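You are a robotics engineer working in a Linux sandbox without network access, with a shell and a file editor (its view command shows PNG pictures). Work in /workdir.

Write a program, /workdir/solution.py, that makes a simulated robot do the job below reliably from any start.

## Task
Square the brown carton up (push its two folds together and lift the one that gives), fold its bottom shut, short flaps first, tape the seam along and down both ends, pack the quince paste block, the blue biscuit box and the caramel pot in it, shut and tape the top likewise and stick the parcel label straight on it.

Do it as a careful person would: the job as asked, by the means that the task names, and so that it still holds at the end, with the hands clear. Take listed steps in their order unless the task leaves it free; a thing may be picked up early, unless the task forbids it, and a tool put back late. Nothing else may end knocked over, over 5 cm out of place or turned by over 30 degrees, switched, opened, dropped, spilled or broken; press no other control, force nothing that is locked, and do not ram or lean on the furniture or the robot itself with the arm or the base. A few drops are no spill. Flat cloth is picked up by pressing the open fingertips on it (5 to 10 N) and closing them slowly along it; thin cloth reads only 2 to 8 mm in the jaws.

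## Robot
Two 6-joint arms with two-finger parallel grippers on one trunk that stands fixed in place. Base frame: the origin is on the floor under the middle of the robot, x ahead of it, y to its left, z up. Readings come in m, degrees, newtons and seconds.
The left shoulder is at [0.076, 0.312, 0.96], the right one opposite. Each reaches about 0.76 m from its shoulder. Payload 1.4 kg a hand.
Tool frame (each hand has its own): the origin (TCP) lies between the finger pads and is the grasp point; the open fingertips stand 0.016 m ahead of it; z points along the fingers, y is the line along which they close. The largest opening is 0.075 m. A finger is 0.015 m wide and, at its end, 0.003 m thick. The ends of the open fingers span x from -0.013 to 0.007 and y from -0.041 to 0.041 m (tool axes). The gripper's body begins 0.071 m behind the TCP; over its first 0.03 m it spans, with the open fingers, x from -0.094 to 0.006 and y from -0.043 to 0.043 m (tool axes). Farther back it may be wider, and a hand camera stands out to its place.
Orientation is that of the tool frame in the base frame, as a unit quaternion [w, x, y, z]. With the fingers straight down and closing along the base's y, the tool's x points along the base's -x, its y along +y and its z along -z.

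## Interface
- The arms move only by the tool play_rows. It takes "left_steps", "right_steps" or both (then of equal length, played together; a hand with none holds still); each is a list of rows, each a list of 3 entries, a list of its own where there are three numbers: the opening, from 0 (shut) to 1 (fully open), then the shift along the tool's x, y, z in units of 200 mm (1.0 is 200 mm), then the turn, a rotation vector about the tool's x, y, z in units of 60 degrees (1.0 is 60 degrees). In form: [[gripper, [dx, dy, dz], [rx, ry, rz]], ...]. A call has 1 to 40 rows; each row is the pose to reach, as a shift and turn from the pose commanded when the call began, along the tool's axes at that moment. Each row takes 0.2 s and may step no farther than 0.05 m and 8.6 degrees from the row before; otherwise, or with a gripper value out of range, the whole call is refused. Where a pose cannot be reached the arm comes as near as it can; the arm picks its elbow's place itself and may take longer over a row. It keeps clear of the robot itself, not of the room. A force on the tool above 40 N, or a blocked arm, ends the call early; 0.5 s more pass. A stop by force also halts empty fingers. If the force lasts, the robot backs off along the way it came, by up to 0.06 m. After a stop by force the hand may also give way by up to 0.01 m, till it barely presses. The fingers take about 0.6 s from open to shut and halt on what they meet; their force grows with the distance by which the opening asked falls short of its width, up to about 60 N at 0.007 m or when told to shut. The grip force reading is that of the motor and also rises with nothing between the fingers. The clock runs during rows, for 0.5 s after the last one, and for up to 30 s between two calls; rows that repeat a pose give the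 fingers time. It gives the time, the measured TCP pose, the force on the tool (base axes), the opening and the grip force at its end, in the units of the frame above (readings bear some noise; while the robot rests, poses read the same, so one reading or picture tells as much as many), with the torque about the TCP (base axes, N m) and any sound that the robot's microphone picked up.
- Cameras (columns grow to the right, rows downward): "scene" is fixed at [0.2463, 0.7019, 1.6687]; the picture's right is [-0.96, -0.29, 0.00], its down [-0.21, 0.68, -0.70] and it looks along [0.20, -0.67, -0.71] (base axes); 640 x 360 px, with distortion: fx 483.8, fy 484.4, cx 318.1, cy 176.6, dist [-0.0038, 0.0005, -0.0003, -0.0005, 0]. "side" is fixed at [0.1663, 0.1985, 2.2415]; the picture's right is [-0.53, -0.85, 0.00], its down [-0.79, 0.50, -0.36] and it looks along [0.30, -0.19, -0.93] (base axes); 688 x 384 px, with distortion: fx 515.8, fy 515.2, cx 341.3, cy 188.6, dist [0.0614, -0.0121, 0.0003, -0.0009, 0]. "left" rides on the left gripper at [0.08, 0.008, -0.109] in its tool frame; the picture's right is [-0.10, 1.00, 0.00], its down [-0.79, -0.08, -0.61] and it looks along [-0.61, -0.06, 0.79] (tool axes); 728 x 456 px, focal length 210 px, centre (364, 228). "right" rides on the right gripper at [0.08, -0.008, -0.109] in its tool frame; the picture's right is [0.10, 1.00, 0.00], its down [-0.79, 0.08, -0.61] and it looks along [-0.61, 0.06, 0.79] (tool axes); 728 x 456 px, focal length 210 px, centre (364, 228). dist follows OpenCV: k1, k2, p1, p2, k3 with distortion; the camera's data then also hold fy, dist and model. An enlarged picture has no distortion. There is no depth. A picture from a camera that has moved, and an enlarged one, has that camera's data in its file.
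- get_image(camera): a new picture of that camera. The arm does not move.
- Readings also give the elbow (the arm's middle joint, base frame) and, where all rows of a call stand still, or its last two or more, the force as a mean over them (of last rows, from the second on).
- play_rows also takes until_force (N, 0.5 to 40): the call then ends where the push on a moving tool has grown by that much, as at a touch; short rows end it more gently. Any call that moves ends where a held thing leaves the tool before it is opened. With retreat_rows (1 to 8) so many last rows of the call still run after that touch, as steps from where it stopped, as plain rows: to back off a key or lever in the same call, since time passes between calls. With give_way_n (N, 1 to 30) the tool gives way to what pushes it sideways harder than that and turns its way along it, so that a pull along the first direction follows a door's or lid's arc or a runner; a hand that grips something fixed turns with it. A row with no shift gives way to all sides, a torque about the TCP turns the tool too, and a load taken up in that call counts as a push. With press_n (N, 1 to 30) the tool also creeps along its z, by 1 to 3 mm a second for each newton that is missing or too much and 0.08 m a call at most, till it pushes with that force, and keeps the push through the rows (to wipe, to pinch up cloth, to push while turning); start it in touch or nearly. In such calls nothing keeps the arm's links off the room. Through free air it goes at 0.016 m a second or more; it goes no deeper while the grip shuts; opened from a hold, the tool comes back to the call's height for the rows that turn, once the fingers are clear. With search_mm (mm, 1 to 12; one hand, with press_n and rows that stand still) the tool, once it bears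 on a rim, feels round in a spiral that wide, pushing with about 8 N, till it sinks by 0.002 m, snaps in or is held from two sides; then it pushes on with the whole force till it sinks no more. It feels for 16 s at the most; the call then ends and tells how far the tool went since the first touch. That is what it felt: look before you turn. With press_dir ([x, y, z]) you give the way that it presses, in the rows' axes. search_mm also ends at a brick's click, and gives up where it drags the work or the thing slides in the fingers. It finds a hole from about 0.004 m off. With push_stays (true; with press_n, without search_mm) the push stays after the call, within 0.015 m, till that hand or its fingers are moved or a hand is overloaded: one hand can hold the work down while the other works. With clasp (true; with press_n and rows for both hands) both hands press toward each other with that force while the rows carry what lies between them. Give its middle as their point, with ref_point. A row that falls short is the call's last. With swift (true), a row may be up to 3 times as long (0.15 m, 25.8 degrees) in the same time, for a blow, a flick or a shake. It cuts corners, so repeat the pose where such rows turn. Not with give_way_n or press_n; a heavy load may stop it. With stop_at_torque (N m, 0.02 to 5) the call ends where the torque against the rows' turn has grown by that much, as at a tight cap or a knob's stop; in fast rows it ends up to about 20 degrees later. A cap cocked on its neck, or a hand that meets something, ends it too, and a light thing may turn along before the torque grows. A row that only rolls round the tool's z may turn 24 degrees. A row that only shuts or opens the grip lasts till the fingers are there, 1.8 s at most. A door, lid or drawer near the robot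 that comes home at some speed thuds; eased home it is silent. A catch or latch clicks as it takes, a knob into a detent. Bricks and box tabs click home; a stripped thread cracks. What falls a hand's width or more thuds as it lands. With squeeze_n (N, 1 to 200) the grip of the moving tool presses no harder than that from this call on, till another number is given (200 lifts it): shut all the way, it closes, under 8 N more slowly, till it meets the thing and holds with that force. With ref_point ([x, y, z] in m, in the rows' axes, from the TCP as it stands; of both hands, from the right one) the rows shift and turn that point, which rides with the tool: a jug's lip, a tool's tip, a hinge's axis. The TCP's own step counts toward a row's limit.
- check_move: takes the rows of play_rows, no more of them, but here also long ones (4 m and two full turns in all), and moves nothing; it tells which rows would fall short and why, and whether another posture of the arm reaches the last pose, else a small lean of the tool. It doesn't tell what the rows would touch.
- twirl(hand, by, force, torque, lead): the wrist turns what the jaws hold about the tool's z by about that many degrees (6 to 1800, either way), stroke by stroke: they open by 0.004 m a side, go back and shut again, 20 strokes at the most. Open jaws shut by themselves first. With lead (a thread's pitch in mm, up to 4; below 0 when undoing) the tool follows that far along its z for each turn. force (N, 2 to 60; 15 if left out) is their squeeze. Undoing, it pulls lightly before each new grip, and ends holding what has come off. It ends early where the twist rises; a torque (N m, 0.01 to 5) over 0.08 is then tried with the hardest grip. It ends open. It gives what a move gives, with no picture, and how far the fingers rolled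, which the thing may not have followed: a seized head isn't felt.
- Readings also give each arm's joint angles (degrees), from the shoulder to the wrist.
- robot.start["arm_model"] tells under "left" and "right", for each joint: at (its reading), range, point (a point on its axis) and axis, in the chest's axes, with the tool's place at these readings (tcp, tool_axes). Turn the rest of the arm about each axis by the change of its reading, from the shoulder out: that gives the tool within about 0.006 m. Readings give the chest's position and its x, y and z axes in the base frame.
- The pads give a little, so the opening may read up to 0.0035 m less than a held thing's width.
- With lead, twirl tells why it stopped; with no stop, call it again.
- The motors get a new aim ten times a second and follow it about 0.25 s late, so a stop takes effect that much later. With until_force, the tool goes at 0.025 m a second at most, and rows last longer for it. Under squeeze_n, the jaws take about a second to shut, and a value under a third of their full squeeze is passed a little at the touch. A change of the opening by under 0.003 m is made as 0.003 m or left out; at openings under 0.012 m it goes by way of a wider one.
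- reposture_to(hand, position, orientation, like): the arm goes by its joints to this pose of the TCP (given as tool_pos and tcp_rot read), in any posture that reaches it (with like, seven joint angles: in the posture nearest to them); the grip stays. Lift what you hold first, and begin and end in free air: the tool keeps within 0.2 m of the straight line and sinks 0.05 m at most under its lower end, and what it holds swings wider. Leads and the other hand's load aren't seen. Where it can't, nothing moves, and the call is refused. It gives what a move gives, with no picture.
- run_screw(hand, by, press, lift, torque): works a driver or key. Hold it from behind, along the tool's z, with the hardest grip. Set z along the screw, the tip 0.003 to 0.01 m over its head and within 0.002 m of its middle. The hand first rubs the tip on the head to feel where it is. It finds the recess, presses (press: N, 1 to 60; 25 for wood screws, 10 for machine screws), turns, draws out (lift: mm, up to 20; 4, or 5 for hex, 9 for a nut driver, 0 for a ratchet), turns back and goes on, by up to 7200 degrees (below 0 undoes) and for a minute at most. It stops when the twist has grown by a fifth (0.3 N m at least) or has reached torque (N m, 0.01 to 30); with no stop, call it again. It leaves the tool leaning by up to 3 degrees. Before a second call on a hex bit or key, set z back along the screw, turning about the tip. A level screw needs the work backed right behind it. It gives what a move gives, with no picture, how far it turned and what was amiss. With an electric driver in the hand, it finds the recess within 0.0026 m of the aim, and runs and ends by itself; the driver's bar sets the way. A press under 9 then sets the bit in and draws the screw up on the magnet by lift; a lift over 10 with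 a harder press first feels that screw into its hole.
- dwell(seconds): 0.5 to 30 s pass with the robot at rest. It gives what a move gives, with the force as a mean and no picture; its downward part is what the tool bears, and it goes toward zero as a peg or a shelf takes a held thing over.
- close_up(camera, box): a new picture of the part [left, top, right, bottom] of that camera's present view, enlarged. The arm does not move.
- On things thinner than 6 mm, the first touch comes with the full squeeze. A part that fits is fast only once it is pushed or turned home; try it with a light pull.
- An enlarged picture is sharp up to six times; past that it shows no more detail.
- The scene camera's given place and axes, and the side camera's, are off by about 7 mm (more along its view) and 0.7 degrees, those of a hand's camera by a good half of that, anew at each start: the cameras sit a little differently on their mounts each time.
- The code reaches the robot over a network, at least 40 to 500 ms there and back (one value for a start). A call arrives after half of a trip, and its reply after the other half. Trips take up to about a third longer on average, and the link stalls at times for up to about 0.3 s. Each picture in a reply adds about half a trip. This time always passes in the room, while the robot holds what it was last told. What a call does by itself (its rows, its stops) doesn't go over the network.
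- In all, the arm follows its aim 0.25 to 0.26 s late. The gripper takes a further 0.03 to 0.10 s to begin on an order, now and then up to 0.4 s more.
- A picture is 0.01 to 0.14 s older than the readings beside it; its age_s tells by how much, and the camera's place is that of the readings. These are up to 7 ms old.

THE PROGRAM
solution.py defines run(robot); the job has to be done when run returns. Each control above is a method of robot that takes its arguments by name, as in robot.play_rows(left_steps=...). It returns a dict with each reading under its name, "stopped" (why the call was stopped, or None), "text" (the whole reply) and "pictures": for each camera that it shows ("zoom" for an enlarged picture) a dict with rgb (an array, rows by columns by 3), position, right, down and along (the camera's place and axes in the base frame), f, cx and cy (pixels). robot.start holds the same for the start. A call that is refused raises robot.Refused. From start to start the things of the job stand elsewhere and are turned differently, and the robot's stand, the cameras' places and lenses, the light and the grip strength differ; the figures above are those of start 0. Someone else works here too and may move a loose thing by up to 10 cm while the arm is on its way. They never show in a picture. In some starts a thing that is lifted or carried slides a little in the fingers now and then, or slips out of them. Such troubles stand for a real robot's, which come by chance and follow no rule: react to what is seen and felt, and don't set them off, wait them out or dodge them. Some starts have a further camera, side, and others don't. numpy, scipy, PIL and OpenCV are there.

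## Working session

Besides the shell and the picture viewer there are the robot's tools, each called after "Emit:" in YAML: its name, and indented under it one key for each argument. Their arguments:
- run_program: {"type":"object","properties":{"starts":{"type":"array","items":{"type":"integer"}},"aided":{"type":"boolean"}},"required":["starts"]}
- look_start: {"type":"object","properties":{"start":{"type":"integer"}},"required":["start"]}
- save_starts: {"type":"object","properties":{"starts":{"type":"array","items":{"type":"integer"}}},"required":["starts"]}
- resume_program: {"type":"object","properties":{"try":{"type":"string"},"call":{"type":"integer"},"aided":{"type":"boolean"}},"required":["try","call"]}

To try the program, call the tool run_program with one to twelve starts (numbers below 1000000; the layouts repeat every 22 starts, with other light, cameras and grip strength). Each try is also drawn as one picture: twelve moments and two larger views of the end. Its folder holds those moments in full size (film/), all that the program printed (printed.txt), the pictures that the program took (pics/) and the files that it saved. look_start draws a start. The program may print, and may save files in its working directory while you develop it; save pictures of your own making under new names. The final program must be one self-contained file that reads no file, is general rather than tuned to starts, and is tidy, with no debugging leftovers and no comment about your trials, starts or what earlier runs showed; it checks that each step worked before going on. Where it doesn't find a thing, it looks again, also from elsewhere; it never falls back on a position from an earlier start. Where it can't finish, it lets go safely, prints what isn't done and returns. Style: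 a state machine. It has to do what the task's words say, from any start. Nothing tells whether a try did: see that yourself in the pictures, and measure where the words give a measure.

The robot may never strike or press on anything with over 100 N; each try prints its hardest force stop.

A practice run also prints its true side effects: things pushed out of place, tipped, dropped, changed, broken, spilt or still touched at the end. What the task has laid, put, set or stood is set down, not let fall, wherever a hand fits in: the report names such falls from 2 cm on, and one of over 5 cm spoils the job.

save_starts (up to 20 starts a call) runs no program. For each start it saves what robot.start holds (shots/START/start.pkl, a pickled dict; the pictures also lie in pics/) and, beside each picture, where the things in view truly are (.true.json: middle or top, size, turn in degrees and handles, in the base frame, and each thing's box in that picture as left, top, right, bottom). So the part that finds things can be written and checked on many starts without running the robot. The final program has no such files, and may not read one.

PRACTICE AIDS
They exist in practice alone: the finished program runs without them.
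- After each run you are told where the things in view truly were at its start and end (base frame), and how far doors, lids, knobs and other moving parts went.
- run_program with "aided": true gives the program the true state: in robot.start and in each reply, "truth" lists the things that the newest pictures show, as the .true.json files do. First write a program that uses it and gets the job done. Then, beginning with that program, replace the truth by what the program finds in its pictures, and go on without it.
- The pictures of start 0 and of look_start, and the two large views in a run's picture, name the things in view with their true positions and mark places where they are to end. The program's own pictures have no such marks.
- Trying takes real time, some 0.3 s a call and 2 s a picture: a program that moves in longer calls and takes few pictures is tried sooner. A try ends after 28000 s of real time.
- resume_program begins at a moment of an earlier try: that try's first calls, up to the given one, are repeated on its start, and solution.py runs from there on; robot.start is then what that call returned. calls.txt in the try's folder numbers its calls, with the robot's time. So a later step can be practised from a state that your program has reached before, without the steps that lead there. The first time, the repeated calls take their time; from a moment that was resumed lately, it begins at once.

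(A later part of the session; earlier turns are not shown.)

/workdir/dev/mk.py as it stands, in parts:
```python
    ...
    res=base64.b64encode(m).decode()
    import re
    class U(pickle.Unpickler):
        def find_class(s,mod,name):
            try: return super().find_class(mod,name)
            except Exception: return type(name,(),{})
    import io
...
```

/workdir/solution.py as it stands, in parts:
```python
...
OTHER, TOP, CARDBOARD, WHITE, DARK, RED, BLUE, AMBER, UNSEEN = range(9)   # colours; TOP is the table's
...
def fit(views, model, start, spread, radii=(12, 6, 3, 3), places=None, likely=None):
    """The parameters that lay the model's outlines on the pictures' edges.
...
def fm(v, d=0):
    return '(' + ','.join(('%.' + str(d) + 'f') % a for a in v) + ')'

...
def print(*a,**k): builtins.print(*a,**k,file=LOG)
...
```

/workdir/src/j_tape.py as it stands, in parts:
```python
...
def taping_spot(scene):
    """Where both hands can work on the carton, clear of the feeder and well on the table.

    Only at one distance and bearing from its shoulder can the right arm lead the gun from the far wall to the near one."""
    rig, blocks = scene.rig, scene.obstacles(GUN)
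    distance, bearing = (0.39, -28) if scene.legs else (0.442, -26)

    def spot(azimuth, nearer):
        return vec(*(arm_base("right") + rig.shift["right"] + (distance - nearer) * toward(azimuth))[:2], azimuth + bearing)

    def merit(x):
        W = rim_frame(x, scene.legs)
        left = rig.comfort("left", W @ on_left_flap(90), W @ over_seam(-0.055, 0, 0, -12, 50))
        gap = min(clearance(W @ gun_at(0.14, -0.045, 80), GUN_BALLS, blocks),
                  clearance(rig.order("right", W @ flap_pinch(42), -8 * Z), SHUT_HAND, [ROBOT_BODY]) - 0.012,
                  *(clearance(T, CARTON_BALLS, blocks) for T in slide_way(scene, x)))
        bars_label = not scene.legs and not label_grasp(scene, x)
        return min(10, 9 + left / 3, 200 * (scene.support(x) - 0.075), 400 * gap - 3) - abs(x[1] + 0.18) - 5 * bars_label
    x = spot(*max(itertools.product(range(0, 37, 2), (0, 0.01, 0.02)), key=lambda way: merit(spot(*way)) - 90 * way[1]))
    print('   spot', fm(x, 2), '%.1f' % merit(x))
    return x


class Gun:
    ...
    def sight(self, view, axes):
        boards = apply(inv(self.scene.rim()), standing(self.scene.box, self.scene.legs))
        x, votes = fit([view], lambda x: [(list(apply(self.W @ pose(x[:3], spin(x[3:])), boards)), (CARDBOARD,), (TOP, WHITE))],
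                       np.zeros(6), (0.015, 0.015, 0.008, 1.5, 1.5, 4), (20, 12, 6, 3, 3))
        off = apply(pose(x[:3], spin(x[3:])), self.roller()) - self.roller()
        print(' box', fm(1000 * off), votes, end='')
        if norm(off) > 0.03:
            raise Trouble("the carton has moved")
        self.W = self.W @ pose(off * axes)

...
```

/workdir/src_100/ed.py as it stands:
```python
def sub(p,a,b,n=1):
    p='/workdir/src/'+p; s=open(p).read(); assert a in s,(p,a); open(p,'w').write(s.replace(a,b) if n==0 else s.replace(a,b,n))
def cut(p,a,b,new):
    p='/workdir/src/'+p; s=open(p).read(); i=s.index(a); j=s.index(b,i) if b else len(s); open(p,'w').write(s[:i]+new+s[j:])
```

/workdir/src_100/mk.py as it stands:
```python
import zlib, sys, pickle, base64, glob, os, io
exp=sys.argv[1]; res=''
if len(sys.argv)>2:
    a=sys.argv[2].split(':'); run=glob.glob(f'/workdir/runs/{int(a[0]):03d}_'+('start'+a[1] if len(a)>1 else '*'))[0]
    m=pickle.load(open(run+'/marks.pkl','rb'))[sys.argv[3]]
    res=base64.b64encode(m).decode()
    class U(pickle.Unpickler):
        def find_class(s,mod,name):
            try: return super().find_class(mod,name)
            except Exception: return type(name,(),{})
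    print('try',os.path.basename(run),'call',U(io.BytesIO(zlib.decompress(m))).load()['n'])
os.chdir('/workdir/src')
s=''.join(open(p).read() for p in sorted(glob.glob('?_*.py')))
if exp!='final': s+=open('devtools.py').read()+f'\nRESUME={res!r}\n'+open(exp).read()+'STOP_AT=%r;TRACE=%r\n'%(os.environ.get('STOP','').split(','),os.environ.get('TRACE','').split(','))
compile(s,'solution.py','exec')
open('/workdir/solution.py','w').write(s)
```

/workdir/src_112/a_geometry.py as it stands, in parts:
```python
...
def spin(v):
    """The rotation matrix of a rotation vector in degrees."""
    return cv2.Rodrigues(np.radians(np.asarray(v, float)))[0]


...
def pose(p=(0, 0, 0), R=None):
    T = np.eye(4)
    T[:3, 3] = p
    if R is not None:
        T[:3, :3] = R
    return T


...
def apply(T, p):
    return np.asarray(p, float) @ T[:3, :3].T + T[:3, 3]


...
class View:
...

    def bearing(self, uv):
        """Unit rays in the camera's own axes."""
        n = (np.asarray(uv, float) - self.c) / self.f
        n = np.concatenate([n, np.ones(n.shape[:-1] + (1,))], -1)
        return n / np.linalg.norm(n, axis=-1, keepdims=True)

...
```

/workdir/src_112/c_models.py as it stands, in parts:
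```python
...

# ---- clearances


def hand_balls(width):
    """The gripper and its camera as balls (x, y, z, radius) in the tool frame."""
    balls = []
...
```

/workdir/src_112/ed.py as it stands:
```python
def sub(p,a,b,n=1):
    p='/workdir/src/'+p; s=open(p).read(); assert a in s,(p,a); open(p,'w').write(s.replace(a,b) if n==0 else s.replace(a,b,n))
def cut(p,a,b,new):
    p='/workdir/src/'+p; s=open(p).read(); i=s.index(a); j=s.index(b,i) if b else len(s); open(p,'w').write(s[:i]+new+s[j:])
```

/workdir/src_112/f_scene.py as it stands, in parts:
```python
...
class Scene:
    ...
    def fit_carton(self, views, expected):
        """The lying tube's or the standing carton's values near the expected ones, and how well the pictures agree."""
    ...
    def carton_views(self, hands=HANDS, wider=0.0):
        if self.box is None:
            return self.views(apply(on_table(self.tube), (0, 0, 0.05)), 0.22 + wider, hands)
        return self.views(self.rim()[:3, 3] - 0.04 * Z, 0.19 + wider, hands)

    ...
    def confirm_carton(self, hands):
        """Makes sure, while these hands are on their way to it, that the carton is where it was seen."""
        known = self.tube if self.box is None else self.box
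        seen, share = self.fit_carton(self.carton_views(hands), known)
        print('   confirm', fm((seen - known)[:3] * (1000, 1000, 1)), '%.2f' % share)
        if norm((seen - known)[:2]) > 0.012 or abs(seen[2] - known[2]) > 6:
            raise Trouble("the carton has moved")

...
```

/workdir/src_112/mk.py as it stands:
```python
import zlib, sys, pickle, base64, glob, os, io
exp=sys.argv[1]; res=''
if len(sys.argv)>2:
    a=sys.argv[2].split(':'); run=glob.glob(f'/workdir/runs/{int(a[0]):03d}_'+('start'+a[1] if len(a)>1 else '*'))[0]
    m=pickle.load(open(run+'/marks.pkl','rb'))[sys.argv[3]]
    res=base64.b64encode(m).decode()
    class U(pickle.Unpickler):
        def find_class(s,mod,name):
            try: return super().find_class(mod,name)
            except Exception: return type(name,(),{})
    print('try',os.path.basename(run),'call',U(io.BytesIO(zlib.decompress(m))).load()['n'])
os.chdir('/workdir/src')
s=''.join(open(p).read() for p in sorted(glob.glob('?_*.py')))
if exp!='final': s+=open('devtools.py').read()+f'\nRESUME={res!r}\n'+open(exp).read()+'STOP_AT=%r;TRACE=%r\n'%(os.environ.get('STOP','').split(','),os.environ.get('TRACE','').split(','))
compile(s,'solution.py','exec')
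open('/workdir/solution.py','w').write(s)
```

```bash
cd /workdir/src; cat g_goods.py; sed -n '30,89p' e_survey.py
```

```text
# ================================================================ handling the goods

PACKING_TILT = {QUINCE: 0, BISCUITS: 0, POT: -30}
CARRYING_TILTS = (-50, -42, -30, -15, 0, 15, 30)
GOODS_SQUEEZE = 12


def goods_grip(name, tilt):
    """The left hand's pose over a thing's place: it closes across the thing and leans along it."""
    return at_point((0, 0, KINDS[name].size[2] - 0.024), rot(Y, -tilt) @ aim(-Z, X))


def opening_for(thickness):
    return float(np.clip(thickness + 0.025, 0.057, 0.075))


def footprint(name):
    """A thing's outline as balls."""
    length, width, height = KINDS[name].size
    if name == POT:
        return vec((0, 0, height / 2, width / 2))
    return vec(*[(x, y, height / 2, 0.003) for x in np.linspace(-1, 1, 7) * length / 2 for y in np.linspace(-1, 1, 3) * width / 2])


def open_carton(W):
    """The carton with flared short flaps as obstacles."""
    return [block(W, (0, 0, -0.015), (LONG + 0.01, SHORT + 0.01, HIGH + FLAP)), block(W, (0, 0, 0.045), (LONG + 0.09, SHORT, 0.04))]


def surroundings(scene, name):
    """All that a thing and the hand on it have to keep clear of."""
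    flat = [block(on_table(scene.tube), (0, 0, 0), (HIGH + 2 * FLAP, LONG + SHORT, 0.02))] if scene.box is None else None
    return scene.obstacles(name) + (flat or open_carton(scene.rim()))


def grasps(rig, name, place, tilts, blocks, spare=0.0):
    """The ways to take a thing, best first, as (its frame, grip); with spare, they allow for a place that is a little off."""
    ways, hand = [], hand_balls(opening_for(KINDS[name].size[1]))
    for yaw in np.arange(0, 360, 15) if name == POT else (place[2], place[2] + 180):
        for tilt in tilts:
            S, G = on_table((*place[:2], yaw)), goods_grip(name, tilt)
            room = rig.room("left", S @ G)
            if room > 2 + 5 * spare:
                gap = min(clearance(shifted(S @ G, up * Z), hand, blocks) for up in (0, 0.02, 0.05))
                if gap > 0.003 + 0.006 * spare and clearance(S @ G, hand, [TABLE_TOP]) > 0.004:
                    ways.append((min(room, 15) + 1000 * min(gap, 0.02) - abs(tilt) / 5, S, G))
    return [way[1:] for way in sorted(ways, key=lambda way: -way[0])]


def packing_spot(scene):
    """Where the carton stands, with its seam from right to left, to be packed and to have its short flaps folded."""
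    return vec(max(0.425, 0.532 - scene.support((0.45, 0))), 0.01, 90)


def opening_spot(scene):
    """Where the flat carton has room for a hand at either fold."""
    return vec(np.clip(scene.places[LABEL][0] - 0.2, 0.42, 0.47), max(-0.11, scene.places[GUN][1] + 0.335), 0, 2)


def out_of_way(scene, name, place, margin=0.0):
    balls = footprint(name)
    return (apply(on_table(place), balls[:, :3])[:, 1] - balls[:, 3]).min() > opening_spot(scene)[1] + 0.275 + margin


def ready(scene, name, place, spare=0.0):
    """Whether a thing can be taken from there as it has to be held for packing."""
    blocks = scene.obstacles(name) + open_carton(rim_frame(packing_spot(scene), False))
    return bool(grasps(scene.rig, name, place, [PACKING_TILT[name]], blocks, spare))


def far_away(scene, name):
    return norm(scene.places[name][:2] - arm_base("left")[:2]) - 0.45


def lanes(scene, but):
    """The ways along which goods that are out of reach have to be drawn near, as obstacles."""
    blocks = []
    for name in scene.goods(but):
        place, length = scene.places[name], far_away(scene, name)
        if length > 0 and not grasps(scene.rig, name, place, CARRYING_TILTS, []):
            way = heading(vec(*place[:2], 0) - arm_base("left"))
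            blocks.append(block(on_table((*place[:2], way)), (-length / 2, 0, 0), (length + 0.06, 0.1, 0.1)))
    return blocks


def free_spots(scene, name, G):
    """Where a thing held with this grip can be set down beside the work area, best first."""
    blocks, here = surroundings(scene, name), scene.places[name]
    taken = blocks + lanes(scene, name)
    roomy = scene.support((0.5, 0.33)) > 0.03
    outward = -1 if name == POT and roomy else 1
    spots = [vec(x, y, yaw) for x in np.arange(0.28, 0.73, 0.01) for y in np.arange(0.2, 0.46, 0.015) if scene.support((x, y)) > 0.028
             for yaw in range(-90, 270, 30)]
    for spot in sorted(spots, key=lambda s: 2 * abs(s[1] - 0.33) - outward * s[0] + 0.1 * norm(s[:2] - here[:2]) + 0.08 * abs(sind(s[2]))):
        S = on_table(spot)
        if (out_of_way(scene, name, spot, 0.008) and clearance(S, footprint(name), taken) > (0.028 if roomy else 0.016)
                and scene.rig.room("left", S @ G) > 4 and clearance(S @ G, OPEN_HAND, blocks) > 0.008):
            yield spot


def hover(scene, hand, name, choose, width):
    """Brings the open hand over a thing, following it if it has moved; returns the thing's frame and the grip."""
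    rig, seen_from_afar = scene.rig, False
    for _ in range(4):
        way = choose(scene.places[name])
        if way is None:
            raise Trouble(f"the {name} can't be taken where it is")
        S, G = way
        rig.travel({hand: width}, **{hand: [rig.eased(hand, shifted(S @ G, up * Z)) for up in (0.16, 0.11)]})
        for low in (False, True):
            before = scene.places[name]
            if low:
                above = rig.eased(hand, shifted(S @ G, 0.045 * Z))
                rig.move(hand, above)
                rig.settle(**{hand: above})
            found = scene.see(name, [rig.look(hand)]) or seen_from_afar
            moved = scene.places[name] - before
            if not found or norm(moved[:2]) > 0.015 or name != POT and abs(wrap(moved[2], 180)) > 10:
                rig.move(hand, rig.eased(hand, shifted(S @ G, 0.15 * Z)))
                if not found:
                    scene.seek(name)
                    seen_from_afar = near(scene.places[name], before, 0.012, 10)
                break
            S = on_table((*scene.places[name][:2], heading(S[:3, 0]) + (0 if name == POT else wrap(moved[2], 180))))
        else:
            return S, G
    raise Trouble(f"the {name} doesn't stay in its place")


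def take(scene, hand, name, choose, thickness, squeeze):
    rig = scene.rig
    S, G = hover(scene, hand, name, choose, opening_for(thickness))
    rig.move(hand, *[rig.eased(hand, shifted(S @ G, up * Z)) for up in (0.04, 0.025)], S @ G, step=0.015)
    rig.settle(within=0.003, **{hand: S @ G})
    rig.jaws(squeeze, **{hand: 0})
    if not 0.76 * thickness < rig.opening(hand) < thickness + 0.005:
        raise Trouble(f"the {name} is not in the jaws")
    return S, G


def take_goods(scene, name, choose):
    S, G = take(scene, "left", name, choose, KINDS[name].size[1], GOODS_SQUEEZE)

    def put_back():
        scene.rig.travel(carrying=True, left=scene.rig.eased("left", shifted(S @ G, 0.2 * Z)))
        set_down(scene, name, S, G, 0.06)
    scene.put_back["left"] = put_back
    return S, G


def present_grip(rig, name, G):
    """The grip as the hand's camera shows it, since a thing may slide in the jaws."""
    kind, T = KINDS[name], rig.tool("left") @ inv(G)
    if rig.opening("left") < kind.size[1] / 2:
        raise Trouble(f"the {name} has slipped out")
    slid, plain = best_shift(rig.look("left"), [part[0][0] for part in kind.at(np.eye(4))], T, (np.arange(-0.026, 0.027, 0.0013), (-0.001, 0, 0.001), np.arange(-0.015, 0.007, 0.003)))
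    print('   grip', name[0], fm(1000 * slid), '%.2f' % plain, true_slide(rig, name, T))
    return pose(-slid * (1, 0, 1)) @ G if plain > 0.4 else G


def lower(scene, name, E, G, lift):
    """Lowers a thing from so high over the place E till it stands; returns the hand's pose."""
    rig = scene.rig
    P = E @ present_grip(rig, name, G)
    rig.move("left", *[rig.eased("left", shifted(P, up * Z)) for up in (lift, 0.015)], step=0.015, carrying=True)
    rig.settle(left=shifted(P, 0.015 * Z))
    rig.move("left", shifted(rig.cmd["left"], -0.018 * Z), step=0.01)
    scene.put_back["left"] = None
    scene.places[name] = vec(*E[:2, 3], heading(E[:3, 0]))
    return P


def set_down(scene, name, E, G, lift):
    rig, P = scene.rig, lower(scene, name, E, G, lift)
    rig.jaws(left=0.075)
    rig.move("left", *[rig.eased("left", shifted(P, up * Z)) for up in (0.04, 0.12)])
    if not scene.see(name, [rig.look("left")]):
        scene.seek(name)


def carrying_way(scene, name, S, E, G):
    """A thing's frames from S to E and how high to lift it: low, round the other things, or else over them."""
    rig, blocks, shift = scene.rig, surroundings(scene, name), (E - S)[:3, 3]
    roll = rig.motors("left", E @ G)[5] - rig.motors("left", S @ G)[5]
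    turn = roll + wrap(heading(E[:3, 0]) - heading(S[:3, 0]) - roll)
    ways = [[shifted(S, s * shift + bow * sind(180 * s) * toward(heading(shift) + 90)) @ placed(0, 0, 0, s * turn) for s in np.linspace(0, 1, 13)]
            for bow in sorted(np.linspace(-0.18, 0.18, 13), key=abs)]
    for way in ways:
        if all(scene.support(T[:2, 3]) > 0.02 and clearance(T, footprint(name), blocks) > 0.014
               and clearance(shifted(T @ G, 0.015 * Z), OPEN_HAND, blocks) > 0.005 and rig.room("left", T @ G) > 0 for T in way[1:]):
            return way, 0.02
    return ways[0], 0.07


def carry(scene, name, suits):
    """Takes a thing and carries it over the best free spot that suits(spot, its frame, grip).

    Returns the spot's frame, the grip and the height, or None if there is no such way."""
    rig, plan = scene.rig, {}

    def choose(place):
        for S, G in grasps(rig, name, place, CARRYING_TILTS, surroundings(scene, name))[:6]:
            plan["spot"] = next((spot for spot in free_spots(scene, name, G) if suits(spot, S, G)), None)
            if plan["spot"] is not None:
                return S, G
        return None
    if choose(scene.places[name]) is None:
        return None
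    S, G = take_goods(scene, name, choose)
    way, lift = carrying_way(scene, name, S, on_table(plan["spot"]), G)
    print('   carry', name[0], fm(plan["spot"] * (1000, 1000, 1)), lift)
    rig.move("left", *[rig.eased("left", shifted(T @ G, lift * Z)) for T in way], carrying=True)
    return way[-1], G, lift


def set_aside(scene, name, for_packing):
    """Sets a thing beside the work area; tells whether it had a way to do so."""
    held = carry(scene, name, lambda spot, S, G: not for_packing or ready(scene, name, spot, 1))
    if held:
        set_down(scene, name, *held)
    return bool(held)


def white_side(scene, look):
    """The way that the white face of a box on its side looks."""
    T, (_, thick, high) = on_table(scene.places[look]), KINDS[look].size
    view = max(scene.views(T[:3, 3], 0.1, ["left"]), key=lambda view: abs(unit((view.T - T)[:3, 3]) @ T[:3, 1]))
    side = np.sign((view.T - T)[:3, 3] @ T[:3, 1])
    patch = apply(T, [[(x, side * thick / 2, 0.8 * high) for x in np.linspace(-0.03, 0.03, 15)]])
    return side * T[:3, 1] * (1 if among(colour_at(view, view.project(patch)), (WHITE, CARDBOARD)).mean() > 0.4 else -1)


def lay_flat(scene, name):
    """Tips a box that has fallen on its side back over its lower edge, where there is room for that."""
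    rig, look = scene.rig, ON_SIDE[name]
    blocks, white, (_, thick, high) = surroundings(scene, look), white_side(scene, look), KINDS[look].size
    plan = {}

    def suits(spot, S, G, up):
        E, sense = on_table(spot), -np.sign(up @ S[:3, 1])
        plan["tips"] = [E @ turned(inv(E), X, -sense * a, sense * thick / 2 * Y) for a in (15, 30, 44, 58)]
        flat, last = E @ pose(sense * (thick + high) / 2 * Y), plan["tips"][-1] @ E @ G
        return (scene.support(flat[:2, 3]) > 0.04 and clearance(flat, footprint(name), blocks) > 0.02
                and rig.room("left", last) > 3 and clearance(last, hand_balls(thick + 0.01), blocks + [TABLE_TOP]) > 0.004)
    held = carry(scene, look, lambda *way: suits(*way, white)) or carry(scene, look, lambda *way: suits(*way, -white))
    if not held:
        raise Trouble(f"the {name} can't be laid flat")
    P = lower(scene, look, *held)
    rig.move("left", *[tip @ P for tip in plan["tips"]], turn=5)
    P = plan["tips"][-1] @ P
    P = shifted(P, 0.012 * np.sign(P[2, 1]) * P[:3, 1])
    back = P @ pose(-0.06 * Z)
    rig.jaws(left=thick + 0.008)
    rig.go({"left": P, "width": {"left": thick + 0.032}}, step=0.004)
    rig.move("left", rig.eased("left", back), rig.eased("left", shifted(back, 0.12 * Z)), step=0.012)
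    scene.seek(name, look)


def hooks(name, place):
    """Ways to get the fingers' straight edge behind a thing, best first: over its far edge, else round a far corner.

    Each is the hand's pose, the force with which it bears on the thing, and the shift that it gives it."""
    length, width, height = KINDS[name].size
    top, corners = vec(*place[:2], TABLE + height), apply(on_table(place), KINDS[name].bodies[0])
    way = heading(top - arm_base("left"))
    askew = wrap(place[2] - way, 180)
    edge = width / 2 if name == POT else 1 / max(abs(2 * cosd(askew) / length), abs(2 * sind(askew) / width))
    for pitch in range(54, 23 if name == POT else 29, -2):
        yield at_point(top + edge * toward(way), aim(toward(way, pitch), -Z), STRAIGHT_EDGE - 0.015 * Z), -3 * Z, -0.09 * toward(way)
    sense = math.copysign(1, askew)
    for swing in sense * np.arange(40, -5, -1):
        across = toward(way + swing + 90 * sense)
        corner = vec(*corners[np.argmin(corners @ across), :2], TABLE + 0.026)
        yield at_point(corner, aim(toward(way + swing, 19), across - 0.25 * Z), STRAIGHT_EDGE - 0.006 * Z), across, 0.04 * across - 0.005 * toward(way)


def draw_near(scene, name):
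    """Draws a thing that is too far to be taken toward the left shoulder."""
    rig, place, blocks = scene.rig, scene.places[name], scene.obstacles(name) + [TABLE_TOP]
    for T, force, shift in hooks(name, place):
        if rig.room("left", T) > 3 and min(clearance(shifted(T, s * shift), hand_balls(0.014), blocks) for s in (0, 0.5, 1)) > 0.008:
            break
    else:
        raise Trouble(f"the {name} is out of reach")
    print('   draw', fm(T[:3, 2], 2), fm(T[:3, 1], 2))
    off = -0.014 * unit(force)
    scene.approach(name, "left", 0.014 if force[2] else 0, [rig.eased("left", shifted(T, off + up * Z)) for up in (0.13, 0.04)], 0.025)
    rig.move("left", shifted(T, off), *[rig.order("left", shifted(T, s * shift), force) for s in np.linspace(0, 1, 4)], step=0.006)
    rig.move("left", *[rig.eased("left", shifted(T, shift + off + up * Z)) for up in (0, 0.1)], step=0.015)
    scene.places[name] = place + shift
    for other in scene.goods():
        if norm(scene.places[other][:2] - scene.places[name][:2]) < 0.13:
            scene.seek(other)


def bring_near(scene, name):
    """Draws a thing nearer, or first sets aside what is in its way."""
    for other in scene.goods(name):
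        in_lane = clearance(on_table(scene.places[other]), footprint(other), lanes(scene, other)) < 0.012
        if in_lane and (set_aside(scene, other, True) or set_aside(scene, other, False)):
            return
    draw_near(scene, name)


def make_ready(scene, name):
    """Brings a thing toward a place from where it can be packed, or else moves its nearest neighbour."""
    if set_aside(scene, name, True):
        return
    if far_away(scene, name) > 0:
        return bring_near(scene, name)
    nearest = sorted(scene.goods(), key=lambda other: norm(scene.places[other][:2] - scene.places[name][:2]))
    if not any(set_aside(scene, other, False) for other in nearest):
        raise Trouble(f"the {name} can't be taken where it is")


def clear_table(scene):
    """Sets the goods beside the work area; where there is room, so that they can be taken for packing."""
    for _ in range(16):
        todo = sorted(GOODS, key=lambda name: -scene.places[name][1])
        waiting = [name for name in todo if not out_of_way(scene, name, scene.places[name])]
        if not waiting:
            for name in todo:
                if not ready(scene, name, scene.places[name]):
                    set_aside(scene, name, True)
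            return
        if any(set_aside(scene, name, True) for name in waiting) or any(set_aside(scene, name, False) for name in waiting):
            continue
        far = max(waiting, key=lambda name: far_away(scene, name))
        if far_away(scene, far) > 0:
            bring_near(scene, far)
        elif not any(set_aside(scene, name, False) for name in todo[::-1] if name not in waiting):
            break
    raise Trouble("the goods are still in the way")
                     (7, -28, 102, 61, 80, -5), (25, 5, 80, 62, 105, 70)], float)


class Calibration:
    """Fits the joints' offsets, the arms' feet and the cameras' mounts to a set of views."""

    def __init__(self, views):
        self.views = views
        self.cameras = sorted({view.camera for view in views})
        self.sagged = [None if view.joints is None else view.joints + sag(view.camera, view.joints) for view in views]
        self.seat = {view.camera: view.seat for view in views}
        self.spread = np.concatenate([vec(0.7, 0.5, 0.6, 3, 2.5, 2.5)] * 2 + [vec(15, 8, 6, 15, 8, 6)] +
                                     [vec(2, 2, 3.5, 0.25, 0.25, 0.25) * (1 if c in HANDS else 1.7) for c in self.cameras])
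        self.x = np.zeros(len(self.spread))

    def unpack(self, x):
        x = x[:len(self.spread)].reshape(-1, 6)
        mount = {c: self.seat[c] @ pose(d[:3] / 1000, spin(d[3:])) @ inv(self.seat[c]) for c, d in zip(self.cameras, x[3:])}
        return dict(zip(HANDS, x[:2])), dict(zip(HANDS, x[2].reshape(2, 3) / 1000)), mount

    def places(self, x):
        offset, shift, mount = self.unpack(x)
        return [(np.eye(4) if q is None else shifted(forward(v.camera, q + offset[v.camera]), shift[v.camera])) @ mount[v.camera] @ v.seat
                for v, q in zip(self.views, self.sagged)]

    def improve(self, things, radii):
        """Refits everything to the things, {name: place}; returns their new places and the agreement."""
        n = len(self.spread)

        def model(x):
            return [part for name, p in zip(things, x[n:].reshape(-1, 3)) for part in KINDS[name].at(on_table(p))]
        spread = np.concatenate([self.spread] + [(0.05, 0.05, 10 if KINDS[name].period > 10 else 1e-3) for name in things])
        x, votes = fit(self.views, model, np.concatenate([self.x, *things.values()]), spread, radii, self.places, np.r_[np.zeros(n), np.ravel(list(things.values()))])
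        self.x = x[:n]
        for view, T in zip(self.views, self.places(x)):
            view.T = T
        return dict(zip(things, x[n:].reshape(-1, 3))), agreement(votes.sum(0))


def calibrate(rig, postures):
    """Looks round from the postures and corrects the rig; returns the views and the places of the things in them."""
    views = []
    for i, q in enumerate(postures):
        rig.travel({h: 0 for h in HANDS}, **{h: rig.true_pose(h, q) for h in HANDS})
        views += [rig.look(camera) for camera in rig.cameras if camera in HANDS or i % 6 == 0]
    for guess in candidates([view for view in views if view.joints is None], KINDS[FLAT]):
        calibration = Calibration(views)
        places, share = calibration.improve({FLAT: guess}, (40, 30, 20, 10, 5, 3))
        if share > 0.7:
            break
    else:
        raise Trouble("the flat carton is not to be seen")
    for name in (LABEL, GUN, BISCUITS, QUINCE, POT):
        place, _ = find(views, name, places.values())
        if place is not None:
            places[name] = place
    places, _ = calibration.improve(places, (6, 3, 3))
    rig.offset, rig.shift, rig.mount = calibration.unpack(calibration.x)
    rig.cmd = {h: rig.true_pose(h, inverse(h, rig.sent[h])) for h in HANDS}
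    return views, places
```

```bash
cd /workdir/src; PYTHONPATH=. python3 - <<'E'
from ed import *
sub('j_tape.py','''    x = spot(*max(itertools.product(range(0, 37, 2), (0, 0.01, 0.02)), key=lambda way: merit(spot(*way)) - 90 * way[1]))
    print('   spot', fm(x, 2), '%.1f' % merit(x))
    return x
''','''    return spot(*max(itertools.product(range(0, 37, 2), (0, 0.01, 0.02)), key=lambda way: merit(spot(*way)) - 90 * way[1]))
''')
sub('c_models.py','''\n\n\n\n# ---- clearances''','''\n\n\n# ---- clearances''')
sub('mk.py','''compile(s,'solution.py','exec')''','''else:
    import re
    s=re.sub(r"(?m)^ *(print\\('.*|print\\(\\)|self\\.share = .*)\\n",'',s)
compile(s,'solution.py','exec')''')
E
python3 mk.py final; cd ..; grep -n "print" solution.py; python3 -m pyflakes solution.py 2>&1 | head; cat > src/lint.py <<'E'
import ast,builtins,symtable,re,collections
src=open('/workdir/solution.py').read(); top=symtable.symtable(src,'s','exec')
G={s.get_name() for s in top.get_symbols() if s.is_assigned() or s.is_imported() or s.is_namespace()}
def walk(t):
    for s in t.get_symbols():
        if s.is_global() and s.is_referenced() and s.get_name() not in G and not hasattr(builtins,s.get_name()): print('undefined',s.get_name(),t.get_name())
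    for c in t.get_children(): walk(c)
walk(top)
words=collections.Counter(re.findall(r'\w+',src)); tree=ast.parse(src)
print('unused globals',[g for g in G if words[g]<2])
for n in ast.walk(tree):
    if isinstance(n,ast.FunctionDef):
        if words[n.name]<2: print('unused def',n.name)
        st={x.id for x in ast.walk(n) if isinstance(x,ast.Name) and isinstance(x.ctx,ast.Store)}|{a.arg for a in n.args.args}
        ld={x.id for x in ast.walk(n) if isinstance(x,ast.Name) and isinstance(x.ctx,ast.Load)}
        if st-ld-{'_','self'}: print('unused in',n.name,st-ld-{'_','self'})
at=collections.Counter((x.attr,type(x.ctx).__name__) for x in ast.walk(tree) if isinstance(x,ast.Attribute))
print('attrs only stored',[a for a,c in at if c=='Store' and not at[a,'Load']])
print('lines',src.count('\n'),'longest',max(map(len,src.split('\n'))),'over140',sum(len(l)>140 for l in src.split('\n')),'triple',len(re.findall(r'\n\n\n\n',src)))
E
python3 src/lint.py
```

```text
1065:def footprint(name):
1109:    balls = footprint(name)
1144:        if (out_of_way(scene, name, spot, 0.008) and clearance(S, footprint(name), taken) > (0.028 if roomy else 0.016)
1236:        if all(scene.support(T[:2, 3]) > 0.02 and clearance(T, footprint(name), blocks) > 0.014
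1289:        return (scene.support(flat[:2, 3]) > 0.04 and clearance(flat, footprint(name), blocks) > 0.02
1344:        in_lane = clearance(on_table(scene.places[other]), footprint(other), lanes(scene, other)) < 0.012
2099:            return print(f"The {name} stays as it has fallen into the carton.")
2242:                print(f"{state}: {trouble}")
2246:        print("The job is done." if state == "finished" else f"Given up at '{state}'. Not done: {', '.join(missing)}.")
2278:                print(f"letting go: {trouble}")
python3.13: No module named pyflakes
unused globals []
unused def on_level
unused in confirm_carton {'share'}
unused in sight {'votes'}
attrs only stored []
lines 2414 longest 183 over140 25 triple 0
```

```bash
cd /workdir/src; grep -l on_level *.py; PYTHONPATH=. python3 - <<'E'
from ed import *
cut('a_geometry.py','''
    def on_level''',None,'\n')
sub('f_scene.py','''        seen, share = self.fit_carton(self.carton_views(hands), known)
        print('   confirm', fm((seen - known)[:3] * (1000, 1000, 1)), '%.2f' % share)''','''        seen, _ = self.fit_carton(self.carton_views(hands), known)
        print('   confirm', fm((seen - known)[:3] * (1000, 1000, 1)), '%.2f' % _)''')
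sub('j_tape.py','''        x, votes = fit([view], lambda x: [(list(apply(self.W @ pose(x[:3], spin(x[3:])), boards)), (CARDBOARD,), (TOP, WHITE))],
                       np.zeros(6)''','''        x, _ = fit([view], lambda x: [(list(apply(self.W @ pose(x[:3], spin(x[3:])), boards)), (CARDBOARD,), (TOP, WHITE))],
                   np.zeros(6)''')
sub('j_tape.py',"fm(1000 * off), votes, end=''","fm(1000 * off), _, end=''")
sub('k_pack.py','''            return print(f"The {name} stays as it has fallen into the carton.")
''','''            print(f"The {name} stays as it has fallen into the carton.")
            return
''')
E
python3 mk.py final; python3 lint.py; sed -n '222,232p' ../solution.py
```

```text
a_geometry.py
unused globals []
attrs only stored []
lines 2411 longest 183 over140 25 triple 0
        n = (np.asarray(uv, float) - self.c) / self.f
        n = np.concatenate([n, np.ones(n.shape[:-1] + (1,))], -1)
        return n / np.linalg.norm(n, axis=-1, keepdims=True)


# ================================================================ moving the arms


class Rig:
    """Both arms, moved by the poses that the hands truly have in the base frame."""
```

```bash
cd /workdir/src; grep -n "\.bearing(" *.py; PYTHONPATH=. python3 - <<'E'
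from ed import *
cut('a_geometry.py','''
    def bearing''',None,'\n')
E
cat >> lint.py <<'E'
for c in tree.body:
    if isinstance(c,ast.ClassDef) and c.name!='Job':
        for n in c.body:
            if isinstance(n,ast.FunctionDef) and n.name!='__init__' and not at[n.name,'Load']: print('unused method',n.name)
names=collections.Counter(x.id for x in ast.walk(tree) if isinstance(x,ast.Name) and isinstance(x.ctx,ast.Load))
print('never loaded',[g for g in G if not names[g]])
E
python3 mk.py final; python3 lint.py
```

```text
unused globals []
attrs only stored []
lines 2405 longest 183 over140 25 triple 0
never loaded []
```

Emit:
run_program:
  starts: [100,101,102,103,104,105,106,107,108,109,110,111]

```text
start 100: the program ran to its end; ended at 919 s after 555 calls; force stops 1, the hardest at 40 N; side effects: none; picture: runs/113_start100/film.png
truly, at the start (base frame, m): brown carton middle [0.411, -0.28, 0.742], turned -92.0 degrees; quince paste block middle [0.375, -0.099, 0.758], turned 145.0 degrees; brown carton inside top [0.367, -0.279, 0.813], turned -92.0 degrees; blue biscuit box middle [0.512, -0.082, 0.761], turned -44.0 degrees; caramel pot middle [0.483, 0.109, 0.764], turned -102.0 degrees; parcel label middle [0.651, -0.144, 0.815], turned -88.0 degrees; brown carton back bottom flap middle [0.32, -0.417, 0.751], turned to 0.0 degrees (shut 90.0, open 0.0); brown carton back wall middle [0.406, -0.42, 0.751], turned to 178.0 degrees (shut 90.0, open 0.0); brown carton front bottom flap middle [0.325, -0.277, 0.742], turned to 0.0 degrees (shut 90.0, open 0.0); brown carton left bottom flap middle [0.33, -0.242, 0.748], turned to 0.0 degrees (shut 90.0, open 0.0); brown carton back top flap middle [0.492, -0.423,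 0.751], turned to 0.0 degrees (shut 90.0, open 0.0); brown carton left wall middle [0.413, -0.245, 0.748], turned to 2.0 degrees (shut 90.0, open 0.0); brown carton front top flap middle [0.498, -0.284, 0.742], turned to 0.0 degrees (shut 90.0, open 0.0); brown carton left top flap middle [0.495, -0.248, 0.748], turned to 0.0 degrees (shut 90.0, open 0.0); red tape gun middle [0.491, -0.664, 0.769], turned -11.0 degrees; label feeder middle [0.677, -0.144, 0.777], turned -88.0 degrees
truly, at the end (base frame, m): brown carton middle [0.5, -0.173, 0.792], turned -18.0 degrees; quince paste block middle [0.515, -0.253, 0.807], turned -18.0 degrees; brown carton inside top [0.479, -0.241, 0.748], turned -18.0 degrees; blue biscuit box middle [0.515, -0.251, 0.768], turned 162.0 degrees; caramel pot middle [0.416, -0.224, 0.771], turned 180.0 degrees; parcel label middle [0.487, -0.217, 0.845], turned -107.0 degrees; brown carton left top flap middle [0.411, -0.22, 0.839], turned to 89.9 degrees (shut 90.0, open 0.0); brown carton back top flap middle [0.469, -0.276, 0.843], turned to 90.2 degrees (shut 90.0, open 0.0); brown carton front top flap middle [0.49, -0.207, 0.843], turned to 90.2 degrees (shut 90.0, open 0.0); brown carton left wall middle [0.377, -0.209, 0.792], turned to 89.6 degrees (shut 90.0, open 0.0); brown carton back wall middle [0.458, -0.31, 0.792], turned to 90.4 degrees (shut 90.0, open 0.0); brown carton right top flap middle [0.547, -0.263, 0.839], turned to 89.9 degrees (shut 90.0, open 0.0); brown carton left bottom flap middle [0.411, -0.22, 0.745], turned to 89.7 degrees (shut 90.0, open 0.0); brown carton back bottom flap middle [0.469, -0.276, 0.742], turned to 90.0 degrees (shut 90.0, open 0.0); brown carton right wall middle [0.581,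 -0.274, 0.792], turned to 89.6 degrees (shut 90.0, open 0.0); brown carton front bottom flap middle [0.49, -0.207, 0.742], turned to 90.0 degrees (shut 90.0, open 0.0)
truly, parts that move: brown carton back bottom flap turns from 90 (shut) to 0 (open) degrees: 0 at the start, -12.2 to 90.4 on the way, 90 at the end; brown carton back wall turns from 90 (shut) to 0 (open) degrees: 178 at the start, 45 to 178 on the way, 90.4 at the end; brown carton front bottom flap turns from 90 (shut) to 0 (open) degrees: 0 at the start, -1.5 to 90.4 on the way, 90 at the end; brown carton left bottom flap turns from 90 (shut) to 0 (open) degrees: 0 at the start, 0 to 117.5 on the way, 89.7 at the end; brown carton back top flap turns from 90 (shut) to 0 (open) degrees: 0 at the start, -14.9 to 90.4 on the way, 90.2 at the end; brown carton left wall turns from 90 (shut) to 0 (open) degrees: 2 at the start, 2 to 135 on the way, 89.6 at the end; brown carton front top flap turns from 90 (shut) to 0 (open) degrees: 0 at the start, -20 to 90.4 on the way, 90.2 at the end; brown carton left top flap turns from 90 (shut) to 0 (open) degrees: 0 at the start, -74.7 to 117.5 on the way, 89.9 at the end
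drag: stopped in row 8 (right hand): the force on the tool passed its limit at 40 N (the readings are from after the stop); the commanded pose is now the measured one
The job is done.

start 101: the program ran to its end; ended at 996 s after 568 calls; force stops 0; side effects: none; picture: runs/113_start101/film.png
truly, at the start (base frame, m): brown carton middle [0.475, -0.08, 0.742], turned -90.0 degrees; quince paste block middle [0.361, 0.182, 0.758], turned -178.0 degrees; brown carton inside top [0.43, -0.08, 0.813], turned -90.0 degrees; blue biscuit box middle [0.61, 0.275, 0.761], turned -114.0 degrees; caramel pot middle [0.45, 0.358, 0.764], turned 125.0 degrees; parcel label middle [0.665, 0.11, 0.815], turned -90.0 degrees; brown carton left bottom flap middle [0.393, -0.045, 0.748], turned to 0.0 degrees (shut 90.0, open 0.0); brown carton front bottom flap middle [0.389, -0.08, 0.742], turned to 0.0 degrees (shut 90.0, open 0.0); brown carton back bottom flap middle [0.389, -0.22, 0.751], turned to 0.0 degrees (shut 90.0, open 0.0); brown carton left wall middle [0.475, -0.045, 0.748], turned to 2.0 degrees (shut 90.0, open 0.0); brown carton right bottom flap middle [0.393, -0.255, 0.744], turned to -0.0 degrees (shut 90.0, open 0.0); brown carton left top flap middle [0.557, -0.045, 0.748], turned to 0.0 degrees (shut 90.0, open 0.0); brown carton back wall middle [0.475, -0.22, 0.751], turned to 178.0 degrees (shut 90.0, open 0.0); brown carton right wall middle [0.475, -0.255, 0.744], turned to 2.0 degrees (shut 90.0, open 0.0); brown carton front top flap middle [0.561, -0.08, 0.742], turned to 0.0 degrees (shut 90.0, open 0.0); label feeder middle [0.691, 0.11, 0.777], turned -90.0 degrees
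truly, at the end (base frame, m): brown carton middle [0.498, -0.108, 0.792], turned -9.0 degrees; quince paste block middle [0.506, -0.186, 0.806], turned -9.0 degrees; parcel label middle [0.493, -0.152, 0.845], turned -99.0 degrees; brown carton left top flap middle [0.416, -0.168, 0.839], turned to 89.9 degrees (shut 90.0, open 0.0); brown carton back top flap middle [0.481, -0.215, 0.843], turned to 90.2 degrees (shut 90.0, open 0.0); brown carton back wall middle [0.475, -0.25, 0.792], turned to 90.2 degrees (shut 90.0, open 0.0); brown carton left wall middle [0.381, -0.162, 0.792], turned to 89.8 degrees (shut 90.0, open 0.0); brown carton front top flap middle [0.492, -0.144, 0.843], turned to 90.3 degrees (shut 90.0, open 0.0); brown carton right top flap middle [0.557, -0.191, 0.839], turned to 89.9 degrees (shut 90.0, open 0.0); red tape gun middle [0.506, -0.478, 0.769], turned 8.0 degrees; brown carton right wall middle [0.592, -0.196, 0.792], turned to 89.8 degrees (shut 90.0, open 0.0)
truly, parts that move: brown carton left bottom flap turns from 90 (shut) to 0 (open) degrees: 0 at the start, 0 to 118.3 on the way, 89.7 at the end; brown carton front bottom flap turns from 90 (shut) to 0 (open) degrees: 0 at the start, -1 to 90.4 on the way, 90 at the end; brown carton back bottom flap turns from 90 (shut) to 0 (open) degrees: 0 at the start, -12.3 to 90.4 on the way, 90 at the end; brown carton left wall turns from 90 (shut) to 0 (open) degrees: 2 at the start, 2 to 135 on the way, 89.8 at the end; brown carton right bottom flap turns from 90 (shut) to 0 (open) degrees: -0 at the start, -0 to 117.1 on the way, 89.7 at the end; brown carton left top flap turns from 90 (shut) to 0 (open) degrees: 0 at the start, -77.4 to 116.6 on the way, 89.9 at the end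; brown carton back wall turns from 90 (shut) to 0 (open) degrees: 178 at the start, 45 to 178 on the way, 90.2 at the end; brown carton right wall turns from 90 (shut) to 0 (open) degrees: 2 at the start, 2 to 135 on the way, 89.8 at the end
clear: the left hand can't get there
letting go: the left hand can't get there
The job is done.

start 102: the program ran to its end; ended at 908 s after 558 calls; force stops 0; side effects: none; picture: runs/113_start102/film.png
truly, at the start (base frame, m): quince paste block middle [0.586, 0.156, 0.758], turned 172.0 degrees; brown carton inside top [0.43, -0.18, 0.813], turned -90.0 degrees; blue biscuit box middle [0.396, 0.177, 0.761], turned 178.0 degrees; caramel pot middle [0.63, -0.091, 0.764], turned -176.0 degrees; parcel label middle [0.665, 0.01, 0.815], turned -90.0 degrees; brown carton front bottom flap middle [0.389, -0.18, 0.742], turned to 0.0 degrees (shut 90.0, open 0.0); brown carton left bottom flap middle [0.393, -0.145, 0.748], turned to 0.0 degrees (shut 90.0, open 0.0); brown carton back bottom flap middle [0.389, -0.32, 0.751], turned to 0.0 degrees (shut 90.0, open 0.0); brown carton left wall middle [0.475, -0.145, 0.748], turned to 2.0 degrees (shut 90.0, open 0.0); brown carton right bottom flap middle [0.392, -0.355, 0.744], turned to -0.0 degrees (shut 90.0, open 0.0); brown carton back wall middle [0.475, -0.32, 0.751], turned to 178.0 degrees (shut 90.0, open 0.0); brown carton right wall middle [0.475, -0.355, 0.744], turned to 2.0 degrees (shut 90.0, open 0.0); brown carton left top flap middle [0.557, -0.145, 0.748], turned to 0.0 degrees (shut 90.0, open 0.0); brown carton front top flap middle [0.561, -0.18, 0.742], turned to 0.0 degrees (shut 90.0, open 0.0); brown carton back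 top flap middle [0.561, -0.32, 0.751], turned to 0.0 degrees (shut 90.0, open 0.0); red tape gun middle [0.514, -0.566, 0.769], turned 10.0 degrees
truly, at the end (base frame, m): brown carton middle [0.509, -0.104, 0.792], turned -10.0 degrees; quince paste block middle [0.519, -0.182, 0.806], turned -10.0 degrees; brown carton inside top [0.496, -0.174, 0.748], turned -10.0 degrees; blue biscuit box middle [0.521, -0.183, 0.767], turned -10.0 degrees; caramel pot middle [0.428, -0.166, 0.771], turned 85.0 degrees; parcel label middle [0.505, -0.148, 0.845], turned -99.0 degrees; brown carton left top flap middle [0.426, -0.162, 0.839], turned to 89.9 degrees (shut 90.0, open 0.0); brown carton back top flap middle [0.49, -0.21, 0.843], turned to 90.2 degrees (shut 90.0, open 0.0); brown carton back wall middle [0.484, -0.245, 0.792], turned to 90.3 degrees (shut 90.0, open 0.0); brown carton left wall middle [0.391, -0.156, 0.792], turned to 89.7 degrees (shut 90.0, open 0.0); brown carton front top flap middle [0.502, -0.139, 0.843], turned to 90.2 degrees (shut 90.0, open 0.0); brown carton right top flap middle [0.566, -0.187, 0.839], turned to 89.9 degrees (shut 90.0, open 0.0); brown carton left bottom flap middle [0.426, -0.162, 0.745], turned to 89.7 degrees (shut 90.0, open 0.0); brown carton back bottom flap middle [0.49, -0.21, 0.742], turned to 90.0 degrees (shut 90.0, open 0.0); brown carton right wall middle [0.601, -0.194, 0.792], turned to 89.7 degrees (shut 90.0, open 0.0); brown carton front bottom flap middle [0.502, -0.139, 0.742], turned to 90.0 degrees (shut 90.0, open 0.0)
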